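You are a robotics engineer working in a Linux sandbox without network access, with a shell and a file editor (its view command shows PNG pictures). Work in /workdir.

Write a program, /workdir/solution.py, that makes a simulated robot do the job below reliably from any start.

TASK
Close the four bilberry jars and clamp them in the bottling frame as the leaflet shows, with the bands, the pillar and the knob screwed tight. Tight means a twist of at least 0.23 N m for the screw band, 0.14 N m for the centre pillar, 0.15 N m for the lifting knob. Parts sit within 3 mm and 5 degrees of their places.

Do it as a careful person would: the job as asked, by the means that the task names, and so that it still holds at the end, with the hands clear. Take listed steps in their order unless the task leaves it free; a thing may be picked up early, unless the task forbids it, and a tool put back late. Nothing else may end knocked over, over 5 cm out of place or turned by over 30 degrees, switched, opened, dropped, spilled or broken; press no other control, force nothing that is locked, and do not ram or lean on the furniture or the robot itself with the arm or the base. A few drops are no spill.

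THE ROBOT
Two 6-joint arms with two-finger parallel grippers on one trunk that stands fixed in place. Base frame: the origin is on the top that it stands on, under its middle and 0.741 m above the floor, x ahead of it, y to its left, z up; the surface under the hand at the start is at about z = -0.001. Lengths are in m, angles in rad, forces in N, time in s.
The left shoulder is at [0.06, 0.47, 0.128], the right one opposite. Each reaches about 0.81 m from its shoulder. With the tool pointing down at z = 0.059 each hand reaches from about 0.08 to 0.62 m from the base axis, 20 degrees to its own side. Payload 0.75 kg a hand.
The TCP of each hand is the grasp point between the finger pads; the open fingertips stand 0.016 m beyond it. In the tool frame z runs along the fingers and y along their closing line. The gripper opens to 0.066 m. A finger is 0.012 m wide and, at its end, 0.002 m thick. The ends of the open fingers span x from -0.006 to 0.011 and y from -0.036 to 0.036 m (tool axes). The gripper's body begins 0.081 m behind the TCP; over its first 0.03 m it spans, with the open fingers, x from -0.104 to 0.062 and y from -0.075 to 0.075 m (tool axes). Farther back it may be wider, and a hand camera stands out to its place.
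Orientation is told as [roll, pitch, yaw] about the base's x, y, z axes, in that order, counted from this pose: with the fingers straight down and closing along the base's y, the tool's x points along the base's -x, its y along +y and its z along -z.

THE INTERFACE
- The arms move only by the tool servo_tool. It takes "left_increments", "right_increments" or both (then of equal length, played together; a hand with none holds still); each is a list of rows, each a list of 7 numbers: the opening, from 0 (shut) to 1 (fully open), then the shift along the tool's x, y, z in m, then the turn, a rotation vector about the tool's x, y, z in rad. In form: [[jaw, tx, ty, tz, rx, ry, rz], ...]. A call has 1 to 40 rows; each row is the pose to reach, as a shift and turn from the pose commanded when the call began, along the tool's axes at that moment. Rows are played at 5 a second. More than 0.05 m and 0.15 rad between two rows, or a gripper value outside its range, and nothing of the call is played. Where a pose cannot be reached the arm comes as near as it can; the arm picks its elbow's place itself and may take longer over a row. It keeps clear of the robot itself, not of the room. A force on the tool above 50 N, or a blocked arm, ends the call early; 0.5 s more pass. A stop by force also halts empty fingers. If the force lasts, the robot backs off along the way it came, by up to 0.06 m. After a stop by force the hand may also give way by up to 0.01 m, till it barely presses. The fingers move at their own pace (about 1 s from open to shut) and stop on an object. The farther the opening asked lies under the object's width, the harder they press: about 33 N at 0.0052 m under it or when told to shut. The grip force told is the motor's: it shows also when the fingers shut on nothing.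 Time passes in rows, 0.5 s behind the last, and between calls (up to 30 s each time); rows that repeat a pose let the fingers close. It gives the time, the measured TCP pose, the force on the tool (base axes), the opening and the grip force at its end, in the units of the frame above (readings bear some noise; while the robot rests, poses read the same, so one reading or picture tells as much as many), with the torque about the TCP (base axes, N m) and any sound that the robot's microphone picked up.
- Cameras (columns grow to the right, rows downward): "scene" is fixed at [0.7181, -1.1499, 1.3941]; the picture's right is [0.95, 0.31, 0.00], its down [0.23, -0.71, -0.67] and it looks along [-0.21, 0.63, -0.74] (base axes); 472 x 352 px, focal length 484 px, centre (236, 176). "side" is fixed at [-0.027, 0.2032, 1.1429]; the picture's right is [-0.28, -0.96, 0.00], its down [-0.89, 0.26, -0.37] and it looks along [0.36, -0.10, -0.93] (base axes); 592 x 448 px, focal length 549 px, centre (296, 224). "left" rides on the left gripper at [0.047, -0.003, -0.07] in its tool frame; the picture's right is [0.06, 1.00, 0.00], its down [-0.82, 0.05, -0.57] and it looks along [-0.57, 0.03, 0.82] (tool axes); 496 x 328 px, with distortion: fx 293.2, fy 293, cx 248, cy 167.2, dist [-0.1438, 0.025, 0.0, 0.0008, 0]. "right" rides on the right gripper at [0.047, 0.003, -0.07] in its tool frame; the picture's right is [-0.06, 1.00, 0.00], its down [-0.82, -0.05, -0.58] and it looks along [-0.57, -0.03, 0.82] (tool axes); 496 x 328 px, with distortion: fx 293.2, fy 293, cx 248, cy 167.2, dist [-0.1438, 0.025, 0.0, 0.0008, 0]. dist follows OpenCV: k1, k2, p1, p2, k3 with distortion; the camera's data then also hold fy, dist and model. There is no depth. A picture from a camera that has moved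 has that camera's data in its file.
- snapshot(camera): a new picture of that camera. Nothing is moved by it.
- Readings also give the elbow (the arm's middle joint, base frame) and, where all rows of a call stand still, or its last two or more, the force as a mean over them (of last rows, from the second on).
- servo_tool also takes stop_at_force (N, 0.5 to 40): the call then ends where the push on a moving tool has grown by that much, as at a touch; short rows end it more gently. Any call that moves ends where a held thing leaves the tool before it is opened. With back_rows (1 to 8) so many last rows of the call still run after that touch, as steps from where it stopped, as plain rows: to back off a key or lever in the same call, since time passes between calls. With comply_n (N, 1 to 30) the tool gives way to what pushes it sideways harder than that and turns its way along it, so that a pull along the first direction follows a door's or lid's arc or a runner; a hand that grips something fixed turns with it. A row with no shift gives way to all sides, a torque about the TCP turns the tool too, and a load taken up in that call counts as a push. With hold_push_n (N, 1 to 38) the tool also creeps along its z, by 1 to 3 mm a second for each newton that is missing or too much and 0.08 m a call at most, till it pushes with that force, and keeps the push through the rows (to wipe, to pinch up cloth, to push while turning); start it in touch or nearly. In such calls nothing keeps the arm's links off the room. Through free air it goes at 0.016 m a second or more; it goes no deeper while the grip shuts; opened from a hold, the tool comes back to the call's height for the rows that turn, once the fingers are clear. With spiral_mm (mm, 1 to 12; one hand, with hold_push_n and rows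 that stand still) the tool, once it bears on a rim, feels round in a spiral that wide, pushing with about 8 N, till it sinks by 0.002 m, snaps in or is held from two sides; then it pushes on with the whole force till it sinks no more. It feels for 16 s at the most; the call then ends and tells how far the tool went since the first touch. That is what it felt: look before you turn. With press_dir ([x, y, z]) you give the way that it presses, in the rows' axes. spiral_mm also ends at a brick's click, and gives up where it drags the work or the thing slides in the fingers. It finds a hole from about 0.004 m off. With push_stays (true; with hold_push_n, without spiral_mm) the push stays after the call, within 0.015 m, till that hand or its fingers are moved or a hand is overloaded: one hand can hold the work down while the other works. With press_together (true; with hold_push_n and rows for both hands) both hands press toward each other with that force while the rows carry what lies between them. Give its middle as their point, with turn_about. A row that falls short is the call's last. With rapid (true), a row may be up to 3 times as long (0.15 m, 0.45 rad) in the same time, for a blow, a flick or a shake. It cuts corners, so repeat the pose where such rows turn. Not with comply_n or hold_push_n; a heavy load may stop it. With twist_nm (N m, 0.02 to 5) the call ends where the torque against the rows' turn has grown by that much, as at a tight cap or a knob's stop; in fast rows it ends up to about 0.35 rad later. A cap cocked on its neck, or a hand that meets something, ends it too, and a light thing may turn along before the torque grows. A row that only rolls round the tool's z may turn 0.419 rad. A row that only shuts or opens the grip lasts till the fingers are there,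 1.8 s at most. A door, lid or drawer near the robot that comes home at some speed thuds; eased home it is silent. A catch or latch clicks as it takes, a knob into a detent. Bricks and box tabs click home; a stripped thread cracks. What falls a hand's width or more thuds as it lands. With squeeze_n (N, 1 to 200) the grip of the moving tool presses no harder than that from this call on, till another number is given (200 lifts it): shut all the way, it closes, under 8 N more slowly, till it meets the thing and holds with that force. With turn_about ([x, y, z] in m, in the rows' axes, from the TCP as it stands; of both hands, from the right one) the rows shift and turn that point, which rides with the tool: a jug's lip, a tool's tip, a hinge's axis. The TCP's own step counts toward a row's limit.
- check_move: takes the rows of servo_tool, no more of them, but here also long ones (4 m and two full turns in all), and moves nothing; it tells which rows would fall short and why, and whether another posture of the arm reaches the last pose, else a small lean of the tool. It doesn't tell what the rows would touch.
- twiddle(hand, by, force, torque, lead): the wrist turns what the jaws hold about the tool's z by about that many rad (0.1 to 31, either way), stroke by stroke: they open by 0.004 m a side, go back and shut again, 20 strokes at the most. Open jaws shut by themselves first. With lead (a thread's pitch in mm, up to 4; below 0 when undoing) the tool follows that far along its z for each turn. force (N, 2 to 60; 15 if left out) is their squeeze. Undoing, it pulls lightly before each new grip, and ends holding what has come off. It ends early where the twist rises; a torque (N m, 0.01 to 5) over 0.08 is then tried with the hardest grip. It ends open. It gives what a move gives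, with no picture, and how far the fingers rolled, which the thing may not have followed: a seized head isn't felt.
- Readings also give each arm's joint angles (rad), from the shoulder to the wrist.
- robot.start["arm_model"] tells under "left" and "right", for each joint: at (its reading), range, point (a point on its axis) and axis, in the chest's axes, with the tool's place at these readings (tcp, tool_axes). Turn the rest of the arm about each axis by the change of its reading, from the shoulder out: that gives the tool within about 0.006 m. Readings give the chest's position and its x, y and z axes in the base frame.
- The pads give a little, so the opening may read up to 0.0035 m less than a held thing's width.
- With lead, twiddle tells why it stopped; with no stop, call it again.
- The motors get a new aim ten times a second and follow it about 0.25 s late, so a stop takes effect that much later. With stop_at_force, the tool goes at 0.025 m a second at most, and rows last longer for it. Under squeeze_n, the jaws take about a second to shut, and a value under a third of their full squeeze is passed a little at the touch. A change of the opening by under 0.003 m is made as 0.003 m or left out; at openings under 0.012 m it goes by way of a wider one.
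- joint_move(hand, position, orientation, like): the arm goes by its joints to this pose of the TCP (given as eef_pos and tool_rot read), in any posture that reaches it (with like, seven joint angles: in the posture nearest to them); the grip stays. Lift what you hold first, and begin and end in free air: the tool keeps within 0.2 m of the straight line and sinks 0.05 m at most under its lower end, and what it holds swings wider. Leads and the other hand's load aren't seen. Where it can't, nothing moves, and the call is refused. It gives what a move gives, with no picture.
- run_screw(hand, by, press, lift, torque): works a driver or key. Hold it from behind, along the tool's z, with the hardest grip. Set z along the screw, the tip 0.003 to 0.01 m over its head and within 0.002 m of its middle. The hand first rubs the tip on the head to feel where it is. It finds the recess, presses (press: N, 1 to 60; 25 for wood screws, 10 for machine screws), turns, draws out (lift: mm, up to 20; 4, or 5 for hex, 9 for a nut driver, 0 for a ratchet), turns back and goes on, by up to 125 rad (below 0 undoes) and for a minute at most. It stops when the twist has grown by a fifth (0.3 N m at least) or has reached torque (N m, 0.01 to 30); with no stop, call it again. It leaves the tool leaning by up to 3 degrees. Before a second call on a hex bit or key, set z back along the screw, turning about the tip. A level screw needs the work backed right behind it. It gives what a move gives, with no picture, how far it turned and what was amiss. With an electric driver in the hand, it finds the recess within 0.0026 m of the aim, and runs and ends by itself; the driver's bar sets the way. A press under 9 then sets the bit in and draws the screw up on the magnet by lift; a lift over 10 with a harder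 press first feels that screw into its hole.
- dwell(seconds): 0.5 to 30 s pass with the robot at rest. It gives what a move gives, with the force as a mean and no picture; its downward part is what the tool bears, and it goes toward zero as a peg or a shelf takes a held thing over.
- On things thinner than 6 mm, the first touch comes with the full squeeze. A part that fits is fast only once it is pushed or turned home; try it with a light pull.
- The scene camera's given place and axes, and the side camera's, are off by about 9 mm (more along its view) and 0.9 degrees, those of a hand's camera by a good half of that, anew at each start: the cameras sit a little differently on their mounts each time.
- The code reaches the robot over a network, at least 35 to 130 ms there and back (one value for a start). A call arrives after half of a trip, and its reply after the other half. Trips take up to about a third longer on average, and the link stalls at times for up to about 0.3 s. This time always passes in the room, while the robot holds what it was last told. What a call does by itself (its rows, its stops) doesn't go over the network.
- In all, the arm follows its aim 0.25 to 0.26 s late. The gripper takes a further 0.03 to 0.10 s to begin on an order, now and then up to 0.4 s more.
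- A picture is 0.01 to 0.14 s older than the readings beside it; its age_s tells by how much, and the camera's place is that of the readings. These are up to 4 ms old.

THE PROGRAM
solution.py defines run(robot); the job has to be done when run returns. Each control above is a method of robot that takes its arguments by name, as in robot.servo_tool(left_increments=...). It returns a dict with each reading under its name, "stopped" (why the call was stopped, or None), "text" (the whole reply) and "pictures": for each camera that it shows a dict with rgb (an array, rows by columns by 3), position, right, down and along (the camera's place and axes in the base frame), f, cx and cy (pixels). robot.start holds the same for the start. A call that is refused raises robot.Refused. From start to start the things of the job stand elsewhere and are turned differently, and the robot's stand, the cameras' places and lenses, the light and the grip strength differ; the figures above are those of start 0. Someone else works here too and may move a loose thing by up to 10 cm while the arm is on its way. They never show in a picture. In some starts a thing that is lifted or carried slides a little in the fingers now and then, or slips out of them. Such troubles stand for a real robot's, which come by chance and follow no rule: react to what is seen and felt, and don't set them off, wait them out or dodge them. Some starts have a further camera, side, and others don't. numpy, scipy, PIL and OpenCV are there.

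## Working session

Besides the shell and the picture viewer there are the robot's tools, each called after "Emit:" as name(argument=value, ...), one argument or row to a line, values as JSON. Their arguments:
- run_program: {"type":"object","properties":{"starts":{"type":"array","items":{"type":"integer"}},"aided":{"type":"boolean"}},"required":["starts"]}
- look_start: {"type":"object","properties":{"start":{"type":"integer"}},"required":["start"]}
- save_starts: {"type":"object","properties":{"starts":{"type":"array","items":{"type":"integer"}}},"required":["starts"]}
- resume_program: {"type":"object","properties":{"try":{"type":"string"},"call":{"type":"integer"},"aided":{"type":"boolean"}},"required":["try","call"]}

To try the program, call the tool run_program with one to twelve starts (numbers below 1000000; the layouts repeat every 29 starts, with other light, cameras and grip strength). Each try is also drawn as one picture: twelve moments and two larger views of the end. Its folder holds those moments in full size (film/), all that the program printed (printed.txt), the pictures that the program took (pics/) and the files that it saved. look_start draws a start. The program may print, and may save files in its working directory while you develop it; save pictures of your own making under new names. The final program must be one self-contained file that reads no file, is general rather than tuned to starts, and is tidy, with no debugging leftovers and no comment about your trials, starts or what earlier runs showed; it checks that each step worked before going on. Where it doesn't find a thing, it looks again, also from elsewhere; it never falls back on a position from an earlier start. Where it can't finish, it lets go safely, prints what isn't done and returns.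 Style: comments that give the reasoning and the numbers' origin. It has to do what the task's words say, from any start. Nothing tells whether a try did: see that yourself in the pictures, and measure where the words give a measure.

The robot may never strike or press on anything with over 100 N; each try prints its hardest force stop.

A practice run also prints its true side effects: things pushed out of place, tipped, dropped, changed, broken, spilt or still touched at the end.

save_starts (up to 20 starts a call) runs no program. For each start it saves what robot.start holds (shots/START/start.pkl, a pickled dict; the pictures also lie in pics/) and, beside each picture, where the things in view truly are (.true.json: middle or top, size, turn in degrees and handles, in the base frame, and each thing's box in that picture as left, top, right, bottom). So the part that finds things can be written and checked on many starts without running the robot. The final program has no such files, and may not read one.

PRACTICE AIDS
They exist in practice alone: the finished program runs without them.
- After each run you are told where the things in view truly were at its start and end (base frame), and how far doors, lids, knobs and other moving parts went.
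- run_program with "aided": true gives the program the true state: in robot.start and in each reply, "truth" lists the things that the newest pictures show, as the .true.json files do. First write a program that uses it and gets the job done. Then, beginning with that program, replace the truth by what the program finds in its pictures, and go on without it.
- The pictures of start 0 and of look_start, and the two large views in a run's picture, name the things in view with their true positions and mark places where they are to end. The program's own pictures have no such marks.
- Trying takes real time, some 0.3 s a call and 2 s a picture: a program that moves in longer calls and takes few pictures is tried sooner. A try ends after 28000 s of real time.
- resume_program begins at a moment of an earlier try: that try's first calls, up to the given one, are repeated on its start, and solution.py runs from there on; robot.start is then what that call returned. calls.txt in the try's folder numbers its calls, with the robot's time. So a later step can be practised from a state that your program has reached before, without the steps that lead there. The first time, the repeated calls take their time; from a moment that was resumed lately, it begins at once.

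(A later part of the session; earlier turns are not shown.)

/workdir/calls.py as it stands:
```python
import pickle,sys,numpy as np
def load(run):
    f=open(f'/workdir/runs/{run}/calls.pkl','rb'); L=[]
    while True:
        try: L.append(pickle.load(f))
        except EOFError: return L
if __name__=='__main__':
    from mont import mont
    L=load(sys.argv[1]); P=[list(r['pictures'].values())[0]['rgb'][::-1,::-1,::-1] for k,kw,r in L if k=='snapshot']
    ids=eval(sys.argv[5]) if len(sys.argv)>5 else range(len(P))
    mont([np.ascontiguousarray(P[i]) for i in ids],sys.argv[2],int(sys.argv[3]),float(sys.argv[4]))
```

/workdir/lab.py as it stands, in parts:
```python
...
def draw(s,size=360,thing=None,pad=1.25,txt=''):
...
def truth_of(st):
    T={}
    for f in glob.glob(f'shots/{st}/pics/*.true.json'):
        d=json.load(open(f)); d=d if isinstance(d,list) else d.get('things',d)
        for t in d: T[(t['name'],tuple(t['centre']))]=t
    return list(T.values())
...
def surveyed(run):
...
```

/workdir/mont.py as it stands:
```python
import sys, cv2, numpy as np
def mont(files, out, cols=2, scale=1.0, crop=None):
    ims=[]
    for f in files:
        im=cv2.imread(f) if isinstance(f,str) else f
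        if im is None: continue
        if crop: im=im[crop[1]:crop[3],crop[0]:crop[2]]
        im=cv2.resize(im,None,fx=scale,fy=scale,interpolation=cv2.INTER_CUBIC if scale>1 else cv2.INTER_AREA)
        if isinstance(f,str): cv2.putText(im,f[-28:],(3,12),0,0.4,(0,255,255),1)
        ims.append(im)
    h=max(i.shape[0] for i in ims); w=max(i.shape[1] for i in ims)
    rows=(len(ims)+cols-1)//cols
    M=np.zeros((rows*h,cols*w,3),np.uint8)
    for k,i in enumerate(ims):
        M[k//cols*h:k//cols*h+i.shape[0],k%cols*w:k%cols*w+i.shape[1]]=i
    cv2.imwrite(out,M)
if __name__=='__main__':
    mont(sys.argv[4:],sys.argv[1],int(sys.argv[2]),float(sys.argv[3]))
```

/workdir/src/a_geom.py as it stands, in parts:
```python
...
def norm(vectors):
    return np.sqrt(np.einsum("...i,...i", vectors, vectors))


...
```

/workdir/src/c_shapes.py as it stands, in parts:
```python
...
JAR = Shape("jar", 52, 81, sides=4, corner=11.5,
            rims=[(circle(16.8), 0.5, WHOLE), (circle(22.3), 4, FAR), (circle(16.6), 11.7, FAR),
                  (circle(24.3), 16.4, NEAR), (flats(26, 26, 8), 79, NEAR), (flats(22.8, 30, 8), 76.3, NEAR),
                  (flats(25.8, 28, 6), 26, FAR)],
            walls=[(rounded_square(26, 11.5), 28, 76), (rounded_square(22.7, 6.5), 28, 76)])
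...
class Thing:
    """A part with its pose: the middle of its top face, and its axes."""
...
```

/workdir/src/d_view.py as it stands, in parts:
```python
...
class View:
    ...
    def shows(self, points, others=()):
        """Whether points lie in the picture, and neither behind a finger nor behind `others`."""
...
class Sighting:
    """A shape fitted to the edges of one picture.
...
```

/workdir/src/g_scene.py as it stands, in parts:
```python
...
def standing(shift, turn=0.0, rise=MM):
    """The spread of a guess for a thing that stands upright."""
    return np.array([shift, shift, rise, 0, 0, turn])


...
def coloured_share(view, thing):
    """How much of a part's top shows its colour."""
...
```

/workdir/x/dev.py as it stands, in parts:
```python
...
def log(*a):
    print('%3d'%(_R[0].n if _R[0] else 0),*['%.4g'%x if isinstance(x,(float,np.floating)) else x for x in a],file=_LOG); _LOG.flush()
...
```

```bash
cd /workdir && cat src/f_find.py src/g_scene.py; cat x/dev.py x/full.py x/r.py
```

```text
# ----------------------------------------------------------------------------------------
# Finding things on the table
# ----------------------------------------------------------------------------------------

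CELL = 0.004
# Maps of the table cover what the two arms can reach.
GRID = np.stack(np.meshgrid(np.arange(-0.25, 0.85, CELL), np.arange(-0.85, 0.95, CELL), [0.0], indexing="ij"), -1)[:, :, 0]


def ramp(value, low, high):
    return np.clip((value - low) / (high - low), 0, 1)


def mean_within(values, inner, outer):
    """The mean of a map over a ring round each cell."""
    span = np.arange(-int(outer / CELL) - 1, int(outer / CELL) + 2) * CELL
    radius = np.hypot(span, span[:, None])
    kernel = ramp(radius, outer + CELL / 2, outer - CELL / 2) * ramp(radius, inner - CELL, inner)
    return cv2.filter2D(values, -1, kernel / kernel.sum())


def tints(image):
    """Red and blue against green, as logarithms, which shade and exposure hardly change."""
    levels = np.log(image + 8)
    return levels[..., 0] - levels[..., 1], levels[..., 2] - levels[..., 1]


class Colours:
    """How much each pixel of a view looks like the table or like each kind of part, 0 to 1.

    The table is the one large surface that lacks red. The limits for the parts lie between
    their own tints (red, blue): berries (0.3, 0.25), rubber (0.5, -0.2), brass (0.2, -0.7),
    and those of the things beside them: wood (0.17, -0.17), steel and paper (0.05, 0).
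    """

    def __init__(self, view, table_tint):
        red, blue = tints(view.image)
        table_red, table_blue = table_tint
        self.table = ramp(red, 0.25 * table_red, 0.6 * table_red) * ramp(abs(blue - table_blue), 0.25, 0.15)
        # Pale and dark things stand out best in red, against the table's own level near by.
        level = np.log(view.image[..., 0] + 8)
        ground = cv2.blur(level * self.table, (91, 91)) / (cv2.blur(self.table, (91, 91)) + 1e-6)
        grey = ramp(red, 0.3, 0.2) * ramp(blue, -0.35, -0.2)
        steel = ramp(level - ground, 0.1, 0.35) * grey * (1 - self.table)
        self.like = {
            FRAME: steel, PLATE: steel, PILLAR: steel,
            JAR: ramp(np.minimum(red, blue + 0.05), 0.08, 0.22),
            RING: ramp(red, 0.22, 0.4) * ramp(blue, 0.1, 0) * ramp(red + blue, -0.2, 0),
            DISC: ramp(level - ground, 0.08, 0.3) * ramp(red, 0.06, -0.04) * grey,
            BAND: ramp(blue, -0.2, -0.4) * ramp(red + blue, -0.05, -0.25),
            KNOB: ramp(level - red - ground + table_red, -0.15, -0.45) * grey * (1 - self.table) * ramp(blue, 0.35, 0.2),
        }


# The radii (mm) between which a part's top shows its colour, and how deep under the top.
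FACES = {FRAME: (0, 100, 0), JAR: (0, 14, 6), RING: (19, 24, 0), DISC: (0, 21, 0), BAND: (17, 26, 3),
         PILLAR: (0, 9, 0), PLATE: (0, 85, 19), KNOB: (0, 17, 3)}


def table_tint(views):
    """The table's tint in one camera: the middle one among all pixels that lack red."""
    red, blue = tints(np.array([view.image[::8, ::8] for view in views]))
    lacking = red < 0.6 * np.percentile(red, 5)
    return np.median(red[lacking]), np.median(blue[lacking])


def bare_table(height, views):
    """The cells that some view shows as bare table."""
    points = GRID + height * UP
    return np.any([view.shows(points) & (sample(cv2.erode(view.colours.table, np.ones((3, 3))), view.project(points)) > 0.5)
                   for view in views], 0)


def table_top(bare):
    """The cells that lie 2 cm or more inside the table's edge, which is convex."""
    patches = ndimage.label(ndimage.binary_opening(bare, iterations=3))[0]
    cells = np.argwhere(patches == np.bincount(patches[patches > 0]).argmax())[:, ::-1].astype(np.int32)
    return ndimage.binary_erosion(cv2.fillConvexPoly(np.zeros(bare.shape, np.uint8), cv2.convexHull(cells), 1), iterations=5)


def pillar_edges(view, tops):
    """How clearly the upright edges of a pillar's shank and stud show, were its top at these points."""
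    grooves, aside = cv2.GaussianBlur(view.grooves, (0, 0), 1.2), unit(np.cross(tops - view.eye, UP))
    edges = (view.normals(tops + (side * radius * aside + rise * UP) * MM, UP)
             for radius, rise in ((12, -40), (12, -22), (12, -6), (3.7, 12), (3.7, 24)) for side in (1, -1))
    return np.mean([agreement(sample(grooves, pixels), normals) for pixels, normals in edges], 0)


def candidates(shape, height, views, count, where=True):
    """The places where, over all views, a part's colour shows on its face and not round it."""
    inner, outer, depth = np.array(FACES[shape]) * MM
    points = GRID + (height - depth) * UP
    weights = np.array([view.shows(points) / (1 + (norm(points - view.eye) / 0.5) ** 4) for view in views])

    def mean(maps, doubt):
        return sum(weight * values for weight, values in zip(weights, maps)) / (weights.sum(0) + doubt)

    colour = mean((sample(view.colours.like[shape], view.project(points)) for view in views), 0.05)
    score = mean_within(colour, inner, outer)
    if shape is PILLAR:  # its flanks mirror the table and the leaflet may lie behind its top, so edges decide
        score = (score + 0.5) * mean((pillar_edges(view, points) for view in views), 0.3)
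        score *= mean_within(bare_table(height - shape.height, views).astype(float), 0.015, 0.03) > 0.5
    else:
        table = mean((sample(view.colours.table, view.project(points)) for view in views), 0.05)
        score -= mean_within(colour, 1.2 * outer + 0.008, 1.5 * outer + 0.012)
        score *= ramp(mean_within(table, outer, outer + 0.06), 0.03, 0.15)
    peaks = (score == ndimage.maximum_filter(score, int(2 * outer / CELL) + 1)) & (score > 0.08) & where
    order = np.argsort(-score[peaks])[:count]
    return [(Thing(shape, place + height * UP), value) for place, value in zip(GRID[peaks][order], score[peaks][order])]


PARTS = {JAR: 4, RING: 4, DISC: 4, BAND: 4, PILLAR: 1, PLATE: 1, KNOB: 1}  # in the leaflet's order
# How a part sits: its top over the frame's top; how far above home it meets its mate, and the
# fingertips meet a ledge; its thread's length and pitch (all felt with the hand); the task's torque.
Fit = namedtuple("Fit", "top entry ledge thread pitch torque", defaults=[0] * 6)
FITS = {JAR: Fit(0.056, 0.025), RING: Fit(0.057, 0.003, 0.003), DISC: Fit(0.062, 0.007, 0.0075),
        BAND: Fit(0.064, 0.018, 0, 0.006, 0.003, 0.23), PILLAR: Fit(0.0635, 0.0125, 0, 0.0037, 0.00125, 0.14),
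        PLATE: Fit(0.087, 0.032), KNOB: Fit(0.112, 0.011, 0, 0.0075, 0.00125, 0.15)}
PEG_TOP = 0.0275  # of a ring on its peg, over the table


def standing(shift, turn=0.0, rise=MM):
    """The spread of a guess for a thing that stands upright."""
    return np.array([shift, shift, rise, 0, 0, turn])


def sight_loose(view, guess, shift, turn, others):
    """Fits a loose part. A ring may also lie askew, on the edge of its peg or of the rack."""
    seen = Sighting(view, guess, standing(shift, turn * bool(guess.shape.sides)), others)
    if guess.shape is RING and seen.support < 0.8:
        askew = Sighting(view, guess, [shift, shift, 0.004, 0.2, 0.2, 0], others)
        return askew if askew.support > seen.support + 0.15 else seen
    return seen


def coloured_share(view, thing):
    """How much of a part's top shows its colour."""
    inner, outer, depth = FACES[thing.shape]
    outline = circle((inner + outer) / 2)[0]
    points = thing.at(np.column_stack([outline, np.full(len(outline), -depth)]) * MM)
    shown = view.shows(points)
    return sample(view.colours.like[thing.shape], view.project(points)[None])[0] @ shown / max(shown.sum(), 1)


class Scene:
    """What is known of the table: the frame, the parts and the room that is free."""

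    def __init__(self, arms):
        self.calibration = Calibration(arms)
        self.frame, self.loose, self.rack = None, [], []
        self.stacks = [[] for _ in range(5)]  # what stands in each pocket and on the frame's middle, from below
        self.hints = {shape: [] for shape in PARTS}  # places that are worth a closer look
        self.top = self.room = None  # maps: the table's top, and the distance to what else stands on it

    @property
    def table(self):
        return self.calibration.table

    def things(self, but=()):
        return [thing for thing in sum(self.stacks, [self.frame] + self.loose + self.rack) if thing not in but]

    def lying(self, shape):
        return [thing for thing in self.loose if thing.shape is shape]

    def waiting(self, shape):
        """The stacks that still lack a part of this kind."""
        stacks = self.stacks[:4] if PARTS[shape] == 4 else self.stacks[4:]
        return [stack for stack in stacks if all(thing.shape is not shape for thing in stack)]

    def missing(self, shape):
        return len(self.waiting(shape)) - len(self.lying(shape))

    def seat(self, stack, shape):
        return Thing(shape, [*stack[-1].top[:2], stack[0].top[2] + FITS[shape].top], about_z(yaw_of(stack[-1].axes)))

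    def lose(self, part, how):
        """Forgets a part but for the place to begin looking, and makes the Trouble to raise."""
        self.loose = [thing for thing in self.loose if thing is not part]
        self.hints[part.shape].insert(0, part.top)
        return Trouble(f"the {part.shape.name} {how}")

    def tall(self, but=()):
        return [thing for thing in self.things(but) if thing.shape in (JAR, PILLAR)]

    def calibrate(self, views):
        """Calibrates one arm on its fingers and on the frame. Tells whether that was found."""
        calibration = self.calibration
        for view in views[1::4]:
            calibration.add_fingers(view)
        self.adjust(views)
        # An uncalibrated camera is up to 6 degrees off, and so some 4 cm at the frame.
        spread = [0.012, 0.012, 0.015, 0.035, 0.035, 0.5]
        for guess, _ in candidates(FRAME, self.table + FRAME.height, views, 3):
            deck = guess.at(FRAME.edges(UP)[0])
            for view in sorted(views, key=lambda view: -view.shows(deck).mean())[:4]:
                first = Sighting(view, guess, spread)
                if first.support > 0.7 and first.seen > 0.5:
                    self.take_frame(first.thing, views)
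                    return True
        return False

    def take_frame(self, seen, views):
        if not self.frame:
            self.frame = Thing(FRAME, [*seen.top[:2], self.table + FRAME.height], about_z(yaw_of(seen.axes)))
        # Both arms have to call the same side of the square its front.
        turn = yaw_of(self.frame.axes) - yaw_of(seen.axes)
        guess = Thing(FRAME, seen.top, about_z(turn - wrap(turn, np.pi / 2) + yaw_of(seen.axes)))
        left = list(views)
        for spread in ([0.015] * 3 + [0.035] * 3, [0.004] * 3 + [0.01] * 3):
            for sighting in [Sighting(view, guess, spread) for view in left]:
                if sighting.support > 0.7 and sighting.seen > 0.3:
                    self.calibration.evidence.append((sighting, self.frame))
                    left.remove(sighting.view)
            self.adjust(views)
            guess = self.frame

    def follow_frame(self, view, others=(), shift=0.002):
        """Takes the frame, and all on it, to be where this view shows it.
        Tells whether it was found; None if too little of its place is in sight to tell."""
        level = Thing(FRAME, [*self.frame.top[:2], self.table + FRAME.height], about_z(yaw_of(self.frame.axes)))
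        if shift > 0.002:
            level = Sighting(view, level, standing(shift, 8 * shift), others).thing
        load = [level.outside(self.frame.inside(thing)) for stack in self.stacks for thing in stack[1:]]
        sighting = Sighting(view, level, [0.002, 0.002, 0.001, 0.003, 0.003, 0.01], [*load, *self.loose, *others])
        show('frame', sighting)
        if sighting.seen < 0.1:
            return None
        if sighting.support < 0.6:
            return False
        for thing in sum(self.stacks, []):
            thing.become(sighting.thing.outside(self.frame.inside(thing)))
        self.frame.become(sighting.thing)
        return True

    def adjust(self, views):
        self.calibration.solve()
        for view in views:
            view.update()

    def confirm(self, guess, views):
        """Fits a guess in the nearest views. Returns its merit, the thing and the good sightings."""
        others, turns = self.tall(), bool(guess.shape.sides)
        near = sorted((view for view in views if view.shows(guess.top, others)),
                      key=lambda view: norm(view.eye - guess.top))[:5]
        rough = [sight_loose(view, guess, 0.004, 0.5, others) for view in near[:3]]
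        best = max(rough, key=lambda sighting: sighting.support * min(sighting.seen, 0.8), default=None)
        if not best or best.support < 0.55:
            return 0.0, guess, []
        thing = best.thing
        if not thing.askew:
            thing = Thing(guess.shape, [*thing.top[:2], guess.top[2]], about_z(yaw_of(thing.axes)))
        sightings = [Sighting(view, thing, standing(0.002, 0.06 * turns), others) for view in near]
        # A drawing or a lid at another height shows at another place in each view.
        merits = [s.support * ramp(norm(s.thing.top - thing.top) / norm(s.view.eye - thing.top), 0.025, 0.012)
                  for s in sightings]
        seen = np.array([s.seen for s in sightings])
        return merits @ seen / (seen.sum() + 0.15), thing, [s for s, m in zip(sightings, merits) if m * s.seen > 0.45]

    def find(self, shape, views):
        """Adds the likeliest of the parts of a kind that are missing; returns their sightings."""
        guesses = [(self.seat(stack, shape), 1) for stack in self.waiting(shape) if stack]
        for height in [shape.height] + [PEG_TOP] * (shape is RING):
            guesses += candidates(shape, self.table + height, views, 12, self.top)
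        found = [(*self.confirm(guess, views), colour) for guess, colour in guesses if colour > 0.15 and self.vacant(guess)]
        evidence = []
        for merit, thing, sightings, colour in sorted(found, key=lambda entry: -entry[0] - 0.3 * entry[3]):
            if self.missing(shape) and self.vacant(thing):
                if merit > 0.3: log('  found', shape.name, merit, colour, thing.top * 1e3)
                if merit > 0.55 and any(coloured_share(sighting.view, thing) > 0.3 for sighting in sightings):
                    self.loose.append(thing)
                    evidence += [(sighting, thing) for sighting in sightings]
                elif merit or self.frame.gap(thing.top) > 0:
                    self.hints[shape].append(thing.top)
        return evidence

    def take_stock(self, views):
        """Finds all parts, which refines the calibration once more, and maps the room."""
        self.top = table_top(bare_table(self.table, views))
        for shape in PARTS:
            self.calibration.evidence += self.find(shape, views)
            self.adjust(views)
        self.calibration.evidence = []
        for stack, (x, y) in zip(self.stacks, POCKETS + [(0, 0)]):
            stack.append(Thing(SPOT, self.frame.at([x * MM, y * MM, 0]), self.frame.axes))
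        self.rack = [Thing(RACK, [*ring.top[:2], self.table + RACK.height]) for ring in self.lying(RING)]
        self.map_room(views)

    def vacant(self, guess):
        """Whether a part could be there: beside or on top of all known things."""
        return all(thing.gap(guess.top) > 0.005 or (thing not in self.loose and thing.top[2] < guess.top[2] - 0.0005)
                   for thing in self.things(but=self.rack))

    def map_room(self, views):
        """Maps the distance to whatever else stands there: all that is neither table nor a part."""
        table, other = bare_table(self.table, views), np.zeros(GRID.shape[:2], bool)
        points = GRID + self.table * UP
        for view in views:
            strange = view.shows(points) & ~table
            strange[strange] = ~np.any([thing.hides(points[strange], view.eye, 0.01) for thing in self.things()], 0)
            other |= strange
        for thing in self.things():
            table |= thing.gap(points) < 0
        other = ndimage.binary_opening(other & ~table, iterations=2)
        # What no view shows goes with whichever of the two lies nearer.
        taken = ndimage.distance_transform_edt(~other) < ndimage.distance_transform_edt(~table)
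        self.room = (ndimage.distance_transform_edt(~taken) - ndimage.distance_transform_edt(taken)) * CELL


# ---- dev logging ----
import pickle as _pk, os as _os, traceback as _tb
np.set_printoptions(precision=2,suppress=True,linewidth=200)
_LOG=open('log.txt','w'); _R=[None]; _N=[0]
def log(*a):
    print('%3d'%(_R[0].n if _R[0] else 0),*['%.4g'%x if isinstance(x,(float,np.floating)) else x for x in a],file=_LOG); _LOG.flush()
def show(txt,s):
    _os.makedirs('seen',exist_ok=True); v=s.view; t=s.thing; _N[0]+=1
    log('SEE',_N[0],txt,t.shape.name,'sup %.2f seen %.2f'%(s.support,s.seen),'d',(t.top-s.guess.top)@v.tool*1e3,rotation_vector(t.axes@s.guess.axes.T)@v.tool*1e3)
    P=v.project(t.at(s.points)); ok=np.ones(len(P),bool)
    if hasattr(s,'planes') and len(s.planes)==len(P): ok=(abs(s.equations(t,1)[0])<.9)&(s.clear>.25)
    im=cv2.resize(np.clip(v.image[...,::-1],0,255).astype('u1'),None,fx=2,fy=2,interpolation=cv2.INTER_CUBIC)
    for p,o in zip(P,ok): cv2.circle(im,tuple(int(x) for x in np.round(16*(2*p+.5))),20,(0,255,0) if o else (0,0,255),-1,cv2.LINE_AA,4)
    cv2.imwrite('seen/%03d.jpg'%_N[0],im[::-1,::-1])
    with open('seen/all.pkl','ab') as f: _pk.dump(dict(i=_N[0],call=_R[0].n,txt=txt,arm=v.arm.name,errors=v.arm.errors,angles=v.angles,read_pose=v.read_pose,width=v.width,shape=t.shape.name,top=t.top,axes=t.axes,gtop=s.guess.top,gaxes=s.guess.axes,support=s.support,seen=s.seen,others=[(o.shape.name,o.top,o.axes) for o in s.others]),f)
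def truth(txt='',near=None,r=.03):
    for t in _R[0].last.get('truth') or []:
        if near is None or norm(np.array(t['centre'][:2])-near[:2])<r: log('   TRUE',txt,t['name'],t['centre'],t['foot_top_z'],'yaw',t['yaw'],'tilt',t['tilt'],t['size'])
class Rec:
    def __init__(s,robot):
        s._r=robot; s.start=robot.start; s.Refused=robot.Refused; s.f=open('calls.pkl','wb'); s.n=0; s.last=robot.start; _pk.dump(('start',{},robot.start),s.f); _R[0]=s
    def __getattr__(s,k):
        def f(**kw):
            s.n+=1
            try: r=getattr(s._r,k)(**kw)
            except s.Refused as e:
                _pk.dump((k,kw,{'refused':str(e)}),s.f); s.f.flush(); log('REFUSED',k,e); raise
            _pk.dump((k,kw,r),s.f); s.f.flush(); s.last=r
            ex=[l for l in r['text'].split('\n') if not l.startswith(('left_','right_','chest','time','taken','truth')) and 'joints allow' not in l and 'stops so far' not in l]
            if ex or r['stopped']: log('   [%s]'%k,' '.join(ex).replace('; the commanded pose is now the measured one',''),'| STOP' if r['stopped'] else '')
            return r
        return f
_SHAPES={s.name:s for s in (FRAME,JAR,RING,DISC,BAND,PILLAR,PLATE,KNOB,RACK,SPOT)}
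class _P(_pk.Pickler):
    def persistent_id(s,o):
        if isinstance(o,Rec): return 'robot'
        if isinstance(o,Shape): return o.name
        if isinstance(o,type) and globals().get(o.__name__) is o: return 'class '+o.__name__
class _U(_pk.Unpickler):
    def persistent_load(s,p): return _R[0] if p=='robot' else globals()[p[6:]] if p.startswith('class ') else _SHAPES[p]
def save(job):
    with open('job%d.pkl'%_R[0].n,'wb') as f: _P(f).dump(job)
    log('SAVED')
def restore(robot,run,call):
    Rec(robot).n=call
    return _U(open('/workdir/runs/%s/job%d.pkl'%(run,call),'rb')).load()
def resume(robot,*states):
    Rec(robot); best=None
    for run,call in states:
        job=_U(open('/workdir/runs/%s/job%d.pkl'%(run,call),'rb')).load()
        d=sum(norm(a.angles-a.links.angles(robot.start[a.name+'_joint angles'])) for a in job.arms)
        if not best or d<best[0]: best=(d,job,run,call)
    _R[0].n=best[3]; log('RESUMED',best[2],best[0]); return best[1],best[2]
def true(name,near):
    T=[t for t in _R[0].last.get('truth') or [] if t['name']==name]
    return min(T,key=lambda t:norm(np.array(t['centre'])-near)) if T else dict(centre=[0,0,0],tilt=-1,yaw=0,foot_top_z=[0,0])
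def in_hand(txt,a,sh):
    t=true(sh.name,a.tcp); log('   HAND',txt,(np.array(t['centre'])-a.tcp)@a.axes*1e3,'tilt',t['tilt'],'lean %.0f'%np.degrees(np.arccos(np.clip(-a.axes[2,2],-1,1))),'w',a.width,a.grip)
JARS=[('011_start0',111),('011_start1',109),('011_start26',113)]
def state(T):
    n='bilberry jar' if T.shape is JAR else T.shape.name; t=true(n,T.top); f=true('bottling frame',T.top); b=true('bilberry jar',T.top) if T.shape in (RING,DISC,BAND) else dict(centre=T.top,foot_top_z=f['foot_top_z'][:1]*2) if T.shape is JAR else dict(centre=f['centre'],foot_top_z=f['foot_top_z'][:1]*2)
    d=(np.array(t['centre'])-b['centre'])[:2]*1e3
    return '| TRUE '+('off %.0f top %.0f tilt %d'%(norm(d),(t['foot_top_z'][1]-b['foot_top_z'][1])*1e3,t['tilt']) if norm(d)<40 else '?')+' fr %d %s'%(f['yaw'],(np.array(f['centre'][:2])*1e3).round())
def midway(robot,run,saved,call,name):
    Rec(robot).n=call; job=_U(open('/workdir/runs/%s/job%d.pkl'%(run,saved),'rb')).load(); log('RESUMED')
    for a in job.arms: a.read(robot.start); a.command,a.command_known=a.read_pose,False
    job.busy=job.arms[name=='right']; return job,job.busy
def which(robot):
    for s in range(40):
        d=_pk.load(open('/workdir/shots/%d/start.pkl'%s,'rb'))
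        if all(norm(np.array(d[k])-robot.start[k])<.002 for k in('left_eef_pos','right_eef_pos')): return s
def overtighten(arm,torque,_t=tighten):
    if not _t(arm,torque): return False
    for by,n in ((-.01,22),(.015,45)):
        T=[]
        for i in range(n):
            arm.roll(by,.01); T.append('%.3f:%.2f'%(arm.angles[5],arm.twist))
        log('OVER',arm.pinch,' '.join(T))
    return True
def work(job,first=False,upto=None):
    try:
        if first: job.survey(); save(job)
        for shape in PARTS:
            job.assemble(shape)
            if shape is upto: break
        log('DONE')
    except Exception as e:
        log('FATAL',_tb.format_exc())
    try: job.free_hand(); job.park()
    except Exception as e: log('FATAL2',_tb.format_exc())
def run(robot):
    global tighten
    s=which(robot); job=Job(Rec(robot))
    if s in(2,5):
        tighten=overtighten; job.survey()
        for k in job.scene.stacks[:4]:
            for sh in (JAR,RING,DISC,BAND): k.append(job.scene.seat(k,sh))
        k=job.scene.stacks[0]; del k[1:]
        for sh in (JAR,RING,DISC,BAND):
            job.fit(*next_pair(job.scene,job.arms,sh))
        work(job)
    else: work(job,True)
```

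```bash
cd /workdir && grep -n "^def \|^class \|^[A-Z_]* *=" lab.py; cat mk.sh lr lg ed.py; ls runs | tail -30; sed -n '/^def job_of/,/^def /p;/^def surveyed/,/^def /p' lab.py
```

```text
7:class Fake:
9:RUNS={**{s:f'008_start{s}' for s in (0,1,3,5,8,11,14,17,20,22,25,26)},2:'007_start2',27:'007_start27'}
10:def views_of(run):
18:def old_views():
25:def draw(s,size=360,thing=None,pad=1.25,txt=''):
34:def truth_of(st):
40:SH={'bottling frame':FRAME,'bilberry jar':JAR,'sealing ring':RING,'glass disc':DISC,'screw band':BAND,'keeper plate':PLATE}
41:def true_things(st,table):
43:def calib_truth(st,av=None):
59:def rim_ids(s):
66:def analyse(Cs,base=[1e-6]*6,lens=[1e-6]*3,link=1e-6,wob=None,zs=1e-6,show=True,pat=.7,armsd=None,grip=[1e-6]*6,dh=1e-6,common=[1e-6]*6):
102:def add_parts(C,V,T,fr,kinds,sps=(.006,.003),far=.5,sup=.7):
115:def start1():
123:def hough(pairs,rs,ds,outline=lambda r:circle(r,48),minang=0):
133:def heat(H,rs,ds,k=8,txt=''):
141:def coloured(arms,V):
146:LOG=[]
147:def log(*a): LOG.append(a)
148:def seen_of(run):
158:def view_of(s):
160:def moves(run,ids,name='right'):
172:def data(run,name):
186:def joints(run,name,lo,hi):
191:BYNAME={s.name:s for s in (FRAME,JAR,RING,DISC,BAND,PILLAR,PLATE,KNOB,RACK,SPOT)}
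192:def radii(v,t,others=(),sp=None):
198:def show(*a): pass
199:SURVEYS=sorted(set(RUNS.values()))+['037_start13','037_start7']
200:def surveyed(run):
209:def rows_of(L,i,name):
215:def job_of(run,call):
#!/bin/bash
cat src/*.py "$@" > solution.py; python3 -m py_compile solution.py; date
#!/bin/bash
# lr RUN : per start, one-line digest
for d in runs/$1*; do python3 - $d <<'P'
import sys,re
o=[]; L=open(sys.argv[1]+'/log.txt').read().split('\n'); st=0
for k,l in enumerate(L):
    n=l[:4].strip()
    if 'STIR' in l: st+=1
    if 'PUT' in l:
        w=l.split(' | ')[0].split()[-1]; o.append({'pillar':'I'}.get(w,w[0].upper())+'s'*st); st=0
    if 'TROUBLE' in l: o.append('[%s %s]'%(n,re.sub('the |sealing |glass |screw |bottling ','',l.split('TROUBLE ')[1])[:50])); st=0
    if 'SEARCH' in l: o.append('?' if 'False' in l else '??')
    for w in('BINDS','REGRIP','WEDGED'):
        if w in l: o.append(w.lower()+n)
    if 'DONE' in l: o.append('DONE '+n)
    if 'FATAL' in l: o.append('FATAL '+n+' '+next((x for x in L[k+1:] if x and x[0]!=' '),'')[-90:])
print(sys.argv[1].split('start')[1],' '.join(o))
P
done
#!/bin/bash
# lg RUN [include-regex] [exclude-regex]
grep -E "${2:-.}" runs/$1*/log.txt -h | grep -vE "${3:-  at |SEE.*take}" | sed 's/  */ /g; s/\[ /[/g; s/ \]/]/g; s/sealing //; s/bottling //' | cut -c1-${W:-150}
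def sub(f,a,b,n=1):
    import glob
    f=f if '/' in f else glob.glob('/workdir/src/'+f+'*.py')[0]
    s=open(f).read(); assert a in s,(f,a); open(f,'w').write(s.replace(a,b,n))
def between(f,a,b,new):
    import glob
    f=f if '/' in f else glob.glob('/workdir/src/'+f+'*.py')[0]
    s=open(f).read(); i=s.index(a); j=s.index(b,i) if b else len(s); open(f,'w').write(s[:i]+new+s[j:])
027_start0
028_start1
029_start1
030_start1
031_start1
032_start1
033_start1
034_start1
034_start2
034_start7
035_start2
036_start2
037_start1
037_start13
037_start2
037_start7
038_start2
039_start7
040_start10
040_start12
040_start15
040_start16
040_start18
040_start19
040_start21
040_start23
040_start4
040_start5
040_start6
040_start9
def surveyed(run):
    arms,V=views_of(run); V=V[:22] if run>='030' else V; coloured(arms,V); sc=Scene(arms); f=f'/tmp/cal_{run}.pkl'
    if os.path.exists(f): E,W,sc.calibration.table,top,ax=pickle.load(open(f,'rb')); sc.frame=Thing(FRAME,top,ax)
    else:
        for a in arms: assert sc.calibrate([v for v in V if v.arm is a])
        sc.adjust(V); E=[a.errors for a in arms]; W=[v.wobble for v in V]; pickle.dump((E,W,sc.table,sc.frame.top,sc.frame.axes),open(f,'wb'))
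    for a,e in zip(arms,E): a.errors=e
    for v,w in zip(V,W): v.wobble=w; v.update()
    return sc,arms,V
def rows_of(L,i,name):
def job_of(run,call):
    class U(pickle.Unpickler):
        def persistent_load(s,p): return None if p=='robot' else globals()[p[6:]] if p.startswith('class ') else BYNAME[p]
    return U(open(f'/workdir/runs/{run}/job{call}.pkl','rb')).load()
```

```bash
cd /workdir && cat runs/040_start15/log.txt | cut -c1-170 | head -70
```

```text
 48   found jar 0.7961 0.7651 [272.32 316.59  80.75]
 48   found jar 0.7528 0.6645 [159.97 118.46  80.75]
 48   found jar 0.7113 0.7105 [435.24 297.07  80.75]
 48   found jar 0.5714 0.362 [167.12 362.18  80.75]
 48   found sealing ring 0.9485 0.6503 [388.51 -66.1   28.88]
 48   found sealing ring 0.9333 0.6456 [314.96 -65.19  28.88]
 48   found sealing ring 0.9059 0.6795 [462.37 -66.69  28.88]
 48   found sealing ring 0.7514 0.7061 [537.14 -67.17  28.88]
 48   found glass disc 0.8176 0.9733 [532.77 136.28  11.98]
 48   found glass disc 0.7858 0.9678 [221.18 -61.47  11.98]
 48   found glass disc 0.7809 0.968 [ 466.16 -242.07   11.98]
 48   found glass disc 0.7353 0.8977 [213.99  33.01  11.98]
 48   found screw band 0.9674 0.8903 [ 351.57 -178.34   18.04]
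 48   found screw band 0.9479 0.8256 [ 284.27 -319.06   18.04]
 48   found screw band 0.9033 0.8317 [ 716.84 -190.72   18.04]
 48   found screw band 0.9456 0.6502 [ 213.23 -155.69   18.04]
 48   found centre pillar 0.7267 0.3468 [339.1  286.27  60.09]
 48   found keeper plate 0.8888 0.8618 [467.71 499.89  20.08]
 48   found lifting knob 0.9141 0.7395 [194.72 244.59  23.13]
 48 SAVED
 48 SEARCH jar False [167.12 362.18  80.75]
 48 FATAL Traceback (most recent call last):
  File "solution.py", line 1879, in work
    job.assemble(shape)
    ~~~~~~~~~~~~^^^^^^^
  File "solution.py", line 1783, in assemble
    self.search(shape)
    ~~~~~~~~~~~^^^^^^^
  File "solution.py", line 1586, in search
    self.follow_hints(shape)
    ~~~~~~~~~~~~~~~~~^^^^^^^
  File "solution.py", line 1592, in follow_hints
    self.scene.find(shape, self.look_round(place))
    ~~~~~~~~~~~~~~~^^^^^^^^^^^^^^^^^^^^^^^^^^^^^^^
  File "solution.py", line 1109, in find
    guesses += candidates(shape, self.table + height, views, 12, self.top)
               ~~~~~~~~~~^^^^^^^^^^^^^^^^^^^^^^^^^^^^^^^^^^^^^^^^^^^^^^^^^
  File "solution.py", line 953, in candidates
    peaks = (score == ndimage.maximum_filter(score, int(2 * outer / CELL) + 1)) & (score > 0.08) & where
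            ~~~~~~~~~~~~~~~~~~~~~~~~~~~~~~~~~~~~~~~~~~~~~~~~~~~~~~~~~~~~~~~~~~~~~~~~~~~~~~~~~~~~~^~~~~~~
ValueError: operands could not be broadcast together with shapes (4,1) (275,450) 
```

```bash
cd /workdir && sed -n 1,42p lab.py; cat > /tmp/a.py <<'E'
from lab import *
for t in truth_of(15): print(t['name'],t['centre'])
E
python3 - < /tmp/a.py; ls runs/040_start15 runs/040_start15/pics | head -40
```

```text
# offline helpers
import glob,pickle,json,time,sys,os
exec(''.join(open(f).read() for f in sorted(glob.glob('/workdir/src/*.py'))))
from calls import load
from mont import mont
np.set_printoptions(precision=2,suppress=True,linewidth=200)
class Fake:
    def __init__(s,start): s.start=start
RUNS={**{s:f'008_start{s}' for s in (0,1,3,5,8,11,14,17,20,22,25,26)},2:'007_start2',27:'007_start27'}
def views_of(run):
    L=load(run); rb=Fake(L[0][2]); arms={n:Arm(rb,n) for n in('left','right')}; V=[]
    for k,kw,r in L[1:]:
        if k=='snapshot':
            v=View(arms[kw['camera']],r['pictures'][kw['camera']]); v.rgb=r['pictures'][kw['camera']]['rgb']; v.truth=r.get('truth'); V.append(v)
        elif 'left_eef_pos' in r:
            for a in arms.values(): a.read(r)
    return list(arms.values()),V
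def old_views():
    rb=Fake(pickle.load(open('shots/1/start.pkl','rb'))); arms={n:Arm(rb,n) for n in('left','right')}; V=[]
    for l in pickle.load(open('runs/004_start1/log.pkl','rb')):
        if l.get('pic') is None: continue
        a=arms[l['n']]; a.angles=a.links.angles(np.insert(l['q'],2,0)); a.read_pose=(np.array(l['p']),np.array(l['R'])); a.width=l['w']
        v=View(a,l['pic']); v.rgb=l['pic']['rgb']; V.append(v)
    return list(arms.values()),V
def draw(s,size=360,thing=None,pad=1.25,txt=''):
    v=s.view; t=thing or s.thing; P=v.project(t.at(s.points)); 
    if len(P)==0: return np.zeros((size,size,3),'u1')
    c=(P.max(0)+P.min(0))/2; h=max((P.max(0)-P.min(0)).max()*pad/2,12); k=size/2/h
    M=np.array([[-k,0,size/2+k*c[0]],[0,-k,size/2+k*c[1]]]); im=cv2.warpAffine(np.ascontiguousarray(v.rgb[...,::-1]),M,(size,size),flags=cv2.INTER_CUBIC)
    ok=np.ones(len(P),bool)
    if hasattr(s,'planes') and len(s.planes)==len(P): ok=(abs(s.equations(t,1)[0])<.9)&(s.clear>.25)
    for p,o in zip(P,ok): cv2.circle(im,tuple(int(x) for x in np.round(16*(M@np.r_[p,1]))),16,(0,255,0) if o else (0,0,255),-1,cv2.LINE_AA,4)
    cv2.putText(im,'%s %.2f %.2f'%(txt,s.support,s.seen),(2,12),0,.45,(0,255,255),1); return im
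def truth_of(st):
    T={}
    for f in glob.glob(f'shots/{st}/pics/*.true.json'):
        d=json.load(open(f)); d=d if isinstance(d,list) else d.get('things',d)
        for t in d: T[(t['name'],tuple(t['centre']))]=t
    return list(T.values())
SH={'bottling frame':FRAME,'bilberry jar':JAR,'sealing ring':RING,'glass disc':DISC,'screw band':BAND,'keeper plate':PLATE}
def true_things(st,table):
    return [Thing(SH[t['name']],[*t['centre'][:2],table+(0.028 if t['name']=='sealing ring' else SH[t['name']].height)],about_z(np.radians(t['yaw']))) for t in truth_of(st)]
bottling frame [0.365, 0.107, 0.021]
bilberry jar [0.158, 0.12, 0.039]
sealing ring [0.316, -0.062, 0.024]
glass disc [0.531, 0.142, 0.004]
bilberry jar [0.269, 0.319, 0.039]
sealing ring [0.39, -0.062, 0.024]
glass disc [0.222, -0.059, 0.004]
bilberry jar [0.163, 0.364, 0.039]
sealing ring [0.464, -0.062, 0.024]
glass disc [0.214, 0.035, 0.004]
bilberry jar [0.432, 0.301, 0.039]
sealing ring [0.538, -0.062, 0.024]
glass disc [0.468, -0.236, 0.004]
keeper plate [0.463, 0.505, 0.009]
screw band [0.288, -0.315, 0.008]
screw band [0.215, -0.153, 0.008]
runs/040_start15:
calls.pkl
calls.txt
film
film.png
job48.pkl
log.txt
pics
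printed.txt
solution.py

runs/040_start15/pics:
000_left.json
000_left.png
000_right.json
000_right.png
000_scene.json
000_scene.png
000_side.json
000_side.png
006_left.json
006_left.png
008_left.json
008_left.png
010_left.json
010_left.png
013_left.json
013_left.png
015_left.json
015_left.png
017_left.json
017_left.png
020_left.json
020_left.png
022_left.json
022_left.png
025_left.json
025_left.png
027_left.json
027_left.png
```

```bash
cd /workdir && cat > /tmp/a.py <<'E'
from lab import *
sc,arms,V=surveyed('040_start15')
g=Thing(JAR,[.167,.362,sc.table+.081])
near=sorted((v for v in V if v.shows(g.top)),key=lambda v:norm(v.eye-g.top))[:6]
ims=[]
for v in near:
    s=Sighting(v,g,standing(.004,.5)); ims.append(draw(s,300,txt='%d %.2f c%.2f'%(V.index(v),norm(v.eye-g.top),coloured_share(v,s.thing))))
cv2.imwrite('/tmp/m.png',np.hstack(ims))
E
python3 - < /tmp/a.py
```

```text
Traceback (most recent call last):
  File "<stdin>", line 8, in <module>
ValueError: need at least one array to concatenate
```

View /tmp/m.png

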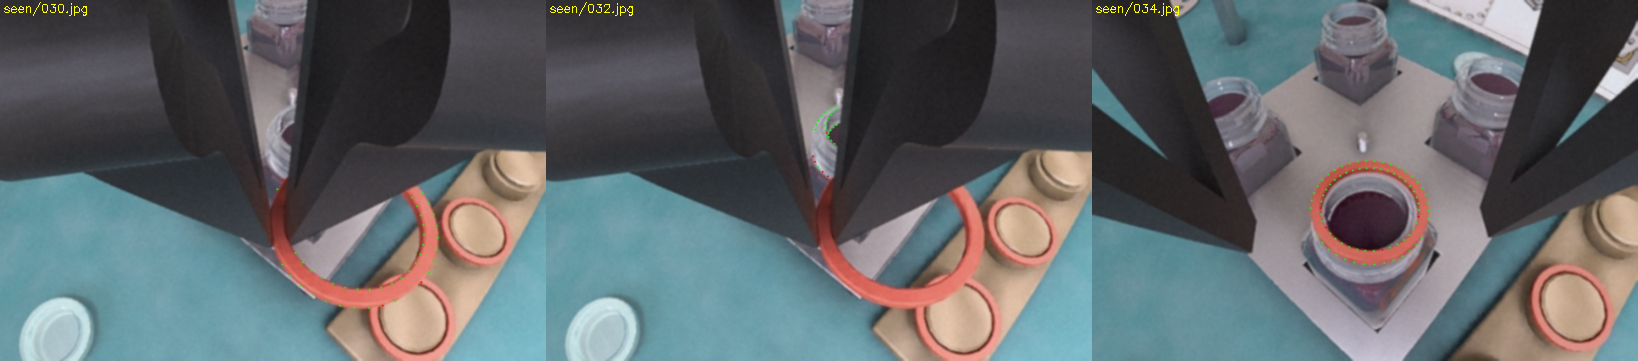

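```bash
cd /workdir && cat > /tmp/a.py <<'E'
import re,glob,numpy as np
np.set_printoptions(precision=1,suppress=True,linewidth=220)
for kind in ('glass disc','sealing ring','screw band','jar'):
  print(kind)
  for d in sorted(glob.glob('runs/040*')):
    o=[];cur=None
    for l in open(d+'/log.txt'):
        if '=====' in l: cur=kind in l; arm='L' if 'left' in l else 'R'; z=[];sh=None
        if not cur: continue
        v=[np.array(x.split(),float) for x in re.findall(r'\[([-\d. e+]+)\]',l)]
        if 'SEE' in l and ' take ' in l: z.append(v[0][2])
        if ' shut ' in l: sh=v[0][2]
        if 'SEE' in l and ' held ' in l: o.append('%s%+.0f%+.0f/%+.1f/%+.1f'%(arm,*z,sh,v[0][2]))
        if 'TROUBLE' in l and sh is not None and ('close' in l or 'slip' in l): o.append('%s%+.0f%+.0f/%+.1f/X'%(arm,*z,sh))
    print('  ',d[14:],' '.join(o[:9]))
E
python3 /tmp/a.py
```

```text
glass disc
   10 R+1+0/+0.5/+0.5 R+1+1/+0.7/-0.5 L+1+1/-0.6/-0.4 R+1-0/-0.4/+1.4
   12 R+0-1/+1.9/+0.1 R+1-0/+0.9/+0.0 R-0-1/-0.1/+0.0 L+1+0/-0.4/X L+1-0/+0.4/X L+1+0/-0.2/X L+1-1/+0.6/X L+1-1/-0.5/X L+1-1/+0.4/-2.2
   15 
   16 
   18 R+1-1/+1.3/+1.0 R-0-1/-0.2/-0.2 L+0+0/+2.1/-0.1 R-1+0/-0.0/-0.1
   19 R+1-0/-0.4/-1.2 L+1+0/-0.8/-0.9 R+1-0/-0.5/-0.7 R-0-1/-0.3/-0.4
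   21 L+1-1/-0.1/X L+1-1/-0.2/X L+2+1/-0.3/X L-0+1/-0.9/X L-0+0/+0.9/X L-0+0/+0.4/X L-0+0/-0.7/X L-0+0/-0.9/X L-1+0/-0.0/X
   23 
   4 R+1-0/+0.6/-0.8 L+1+0/-0.2/+0.2 R+1-2/+0.9/-0.5 R+0-1/+0.2/+0.3
   5 R+1-1/+0.2/-0.6
   6 R+1-1/-0.1/+0.4 L+1-1/+1.3/-0.7 R-0-1/-0.3/-0.8 R-0-0/+0.3/-0.1
   9 
sealing ring
   10 R+1+1/-0.3/+0.1 L+2+0/+1.3/-0.2 L+1+0/+1.3/-0.3 L+1+0/+2.8/+0.1
   12 R+1-0/+0.1/-0.1 R+1+0/-0.8/-0.7 L+1-1/+4.7/+0.5 L+1+0/+5.8/-0.4
   15 
   16 
   18 L+0+0/+2.6/-0.1 R-1+2/-2.1/-0.5 L+1+1/+2.5/-0.6 L+1-2/+3.0/+0.6
   19 R+1+0/-1.2/-0.2 L+1-0/+1.8/-0.6 L+1+0/+1.4/-1.1 L+1-0/+2.5/-0.2
   21 L+1+0/+4.2/-0.2 L+1-0/+5.2/-0.1 L+1-0/+4.5/-0.5 L+1-0/+4.3/-0.5
   23 R+1+0/+0.2/X R+0+0/+0.5/+0.4 R+1-0/+0.5/+0.6 L+1+0/+3.7/-0.1 R+2-2/+4.5/X R+4-2/+2.5/X R+1-5/+3.5/X R-2-3/+5.4/X R+0-3/+4.7/X
   4 L+1+0/+2.3/-0.1 L+1+0/+2.4/-0.5 L+1+0/+2.4/-0.1 L+1+0/+1.8/-0.8
   5 L+2-1/+2.3/-0.5
   6 L+1-1/+3.9/-0.4 L+1-0/+3.6/-0.6 L+1-0/+3.2/-0.7 L+1-0/+3.5/-0.7 L+1-0/+2.6/-1.1 L+1-0/+3.8/+0.1
   9 
screw band
   10 R+1-0/+0.8/-0.9 R+1-0/-1.1/-0.3 L+1-1/+0.7/-0.0 L+1-1/-0.2/+0.1
   12 R-1-0/+0.5/+0.6 R-0-0/-1.1/+0.1 L+1-1/+0.7/-0.5 L+1-1/+0.3/-0.8
   15 
   16 
   18 R-0-1/-1.1/-0.6 R+0-0/-0.6/-0.2 L+0-0/+1.0/+0.1 L+1-0/+0.9/-0.1
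   19 R-1-0/+0.3/-0.5 R-1-0/-0.9/-0.6 L+1-0/+1.3/-0.8 L+1-0/+0.2/-0.5
   21 
   23 
   4 R-0+0/-0.8/-0.7 R-0-0/-1.5/-0.6 L+0-1/+0.7/-0.0 L+1-1/-0.2/-0.3 L+0-0/+0.2/-0.2
   5 R-0+0/+0.2/+0.9
   6 R-0-0/-0.1/-0.9 L+1-1/+2.8/-0.5 L+1-1/-1.0/-0.7 L+1-1/+1.1/-0.9
   9 
jar
   10 L+1-0/+0.5/-0.1 L+0-0/+1.0/+0.1 L+1-0/-1.4/-0.2 L+0+0/+1.0/-0.0
   12 R-0-0/-0.5/+0.4 L-1+0/+7.0/+6.8 L+1-1/-0.6/X L+0-0/+0.7/+0.0 L+1-0/+0.1/-0.1
   15 
   16 
   18 L-0-0/+0.7/+0.4 L-0-0/+4.0/+0.2 L+1-0/-0.4/X L+0+0/-0.4/X L-0+0/-0.8/-0.0 L+1-0/+0.1/+0.1
   19 L-0-1/+0.2/+0.1 L-0+1/-0.8/+0.2 L+0-0/-0.6/-0.1 L+1-1/+0.3/-0.3
   21 L+0+0/-1.4/-0.5 L+0+0/-1.1/-0.2 L+0+0/-1.1/-0.3 L+1-0/+0.4/+0.1
   23 R+0+0/-0.9/-0.4 L-0-0/-0.8/+3.1 L+0-0/+0.4/+0.5 L+1-0/-0.4/+0.1 L+1+0/-0.3/-0.3
   4 R-3+2/+0.9/+0.5 L-1-0/+9.3/+0.2 L+0+0/+0.7/-0.1 L-1+0/-1.0/+0.3
   5 L+0-0/-0.9/-0.2
   6 L-1+0/-0.1/+0.2 L+1-1/-0.4/-0.1 L+0-0/+0.7/-0.1 L+0+0/+0.5/-0.4
   9 
```

```bash
cd /workdir && awk '/===== glass disc left/{p=1} p' runs/040_start21/log.txt | grep -vE "found|centre|SAVED|SEARCH" | sed 's/  */ /g' | cut -c1-150 | head -36;  awk '/===== glass disc left/{p=1} p' runs/040_start12/log.txt | grep -E "shut|=====|TROUBLE|held" | sed 's/  */ /g' | cut -c1-150 | head -19
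```

```text
388 ===== glass disc left lean 0.1 cost 2.035 [424.25 34.57 5.8 ] [320.7 208.76 87.73]
390 SEE 68 take glass disc sup 0.68 seen 1.00 d [-0.6 0.14 1.39] [0. 0. 0.]
392 SEE 69 take glass disc sup 0.89 seen 1.00 d [ 1.08 0.58 -1.01] [0. 0. 0.]
395 lower 1.477 -1.325 0
397 shut [ 1.02 -0.92 -0.08] [-2. 3. 1.] 0.0443 15.5
398 [servo_tool] stopped in row 3 (left hand): the held thing left the tool | STOP
398 TROUBLE the glass disc slipped out of the fingers
409 ===== glass disc left lean 0.1 cost 1.986 [431.29 32.55 5.8 ] [320.7 208.76 87.73]
411 SEE 70 take glass disc sup 0.58 seen 1.00 d [-0.34 0.19 1.25] [0. 0. 0.]
413 SEE 71 take glass disc sup 0.87 seen 1.00 d [ 0.83 0.39 -1.03] [0. 0. 0.]
418 lower 3.194 1.511 0
419 lower 1.511 1.411 0
420 lower 1.411 -0.1424 0.2023
422 shut [ 0.5 0.38 -0.16] [ 8. -8. -0.] 0.0443 15
423 [servo_tool] stopped in row 3 (left hand): the held thing left the tool | STOP
423 TROUBLE the glass disc slipped out of the fingers
434 ===== glass disc left lean 0.1 cost 1.935 [429.57 33.27 5.8 ] [320.7 208.76 87.73]
436 SEE 72 take glass disc sup 0.66 seen 1.00 d [0.43 0.02 0.97] [0. 0. 0.]
438 SEE 73 take glass disc sup 0.08 seen 1.00 d [-6.29 -1.71 -0.74] [0. 0. 0.]
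438 TROUBLE the glass disc is not where it was
448 ===== glass disc left lean 0 cost 0.05941 [319.71 205.93 87.73] [208.85 224.68 87.72]
450 SEE 74 take glass disc sup 0.92 seen 1.00 d [3.76 2.77 2.18] [0. 0. 0.]
452 SEE 75 take glass disc sup 1.00 seen 0.68 d [-0.67 0.1 1.35] [0. 0. 0.]
454 lower 7.203 0.4895 0
456 shut [ 0.88 0.08 -0.29] [ 2. -1. 1.] 0 0.1
456 TROUBLE the fingers did not close properly on the glass disc
460 ===== glass disc left lean 0 cost 0.05783 [319.57 210.14 84.17] [208.85 224.68 87.72]
462 SEE 76 take glass disc sup 1.00 seen 0.62 d [ 0.13 -0.11 -0.2 ] [0. 0. 0.]
464 SEE 77 take glass disc sup 1.00 seen 0.68 d [-0.34 0.41 0.6 ] [0. 0. 0.]
466 lower 7.431 1.025 0
468 shut [ 0.77 -0.74 -0.92] [ 1. -2. -0.] 0 0
468 TROUBLE the fingers did not close properly on the glass disc
472 ===== glass disc left lean 0 cost 0.05783 [319.93 210.2 83.77] [208.85 224.68 87.72]
474 SEE 78 take glass disc sup 1.00 seen 0.61 d [ 0.2 -0.21 -0.39] [0. 0. 0.]
476 SEE 79 take glass disc sup 0.96 seen 0.68 d [-0.34 0.05 0.1 ] [0. 0. 0.]
480 lower 6.52 2.619 0
498 ===== glass disc left lean 0.3 cost 43.59 [508.19 22.5 12.51] [158. 86. 12.51]
511 shut [2.93 0.56 1.14] [-6. 7. 0.] 0.0442 13.1
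523 ===== glass disc left lean 0.05 cost 0.5897 [158. 86. 12.51] [408.59 83.85 94.71]
532 shut [ 0.74 1.04 -0.36] [-1. 1. -2.] 0 11.9
532 TROUBLE the fingers did not close properly on the glass disc
536 ===== glass disc left lean 0.05 cost 0.5891 [157.05 86.94 11.04] [408.59 83.85 94.71]
545 shut [0.04 0.24 0.37] [-1. -1. 0.] 0.0444 13.2
546 [servo_tool] stopped in row 4 (left hand): the held thing left the tool | STOP
546 TROUBLE the glass disc slipped out of the fingers
557 ===== glass disc left lean 0.05 cost 0.6031 [140.13 86.23 12.51] [408.59 83.85 94.71]
567 shut [ 0.34 0.06 -0.16] [ 0. 1. -1.] 0 16
567 TROUBLE the fingers did not close properly on the glass disc
571 ===== glass disc left lean 0.05 cost 0.6026 [140.59 87.24 11.16] [408.59 83.85 94.71]
581 shut [0.46 0.31 0.64] [ 0. 0. -2.] 0 4.1
581 TROUBLE the fingers did not close properly on the glass disc
585 ===== glass disc left lean 0.05 cost 0.6027 [140.7 86.99 11.23] [408.59 83.85 94.71]
595 shut [-0.69 -1.34 -0.5 ] [-1. 2. -0.] 0.0006 0
595 TROUBLE the fingers did not close properly on the glass disc
599 ===== glass disc left lean 0.05 cost 0.5895 [146.07 88.01 10.7 ] [408.59 83.85 94.71]
```

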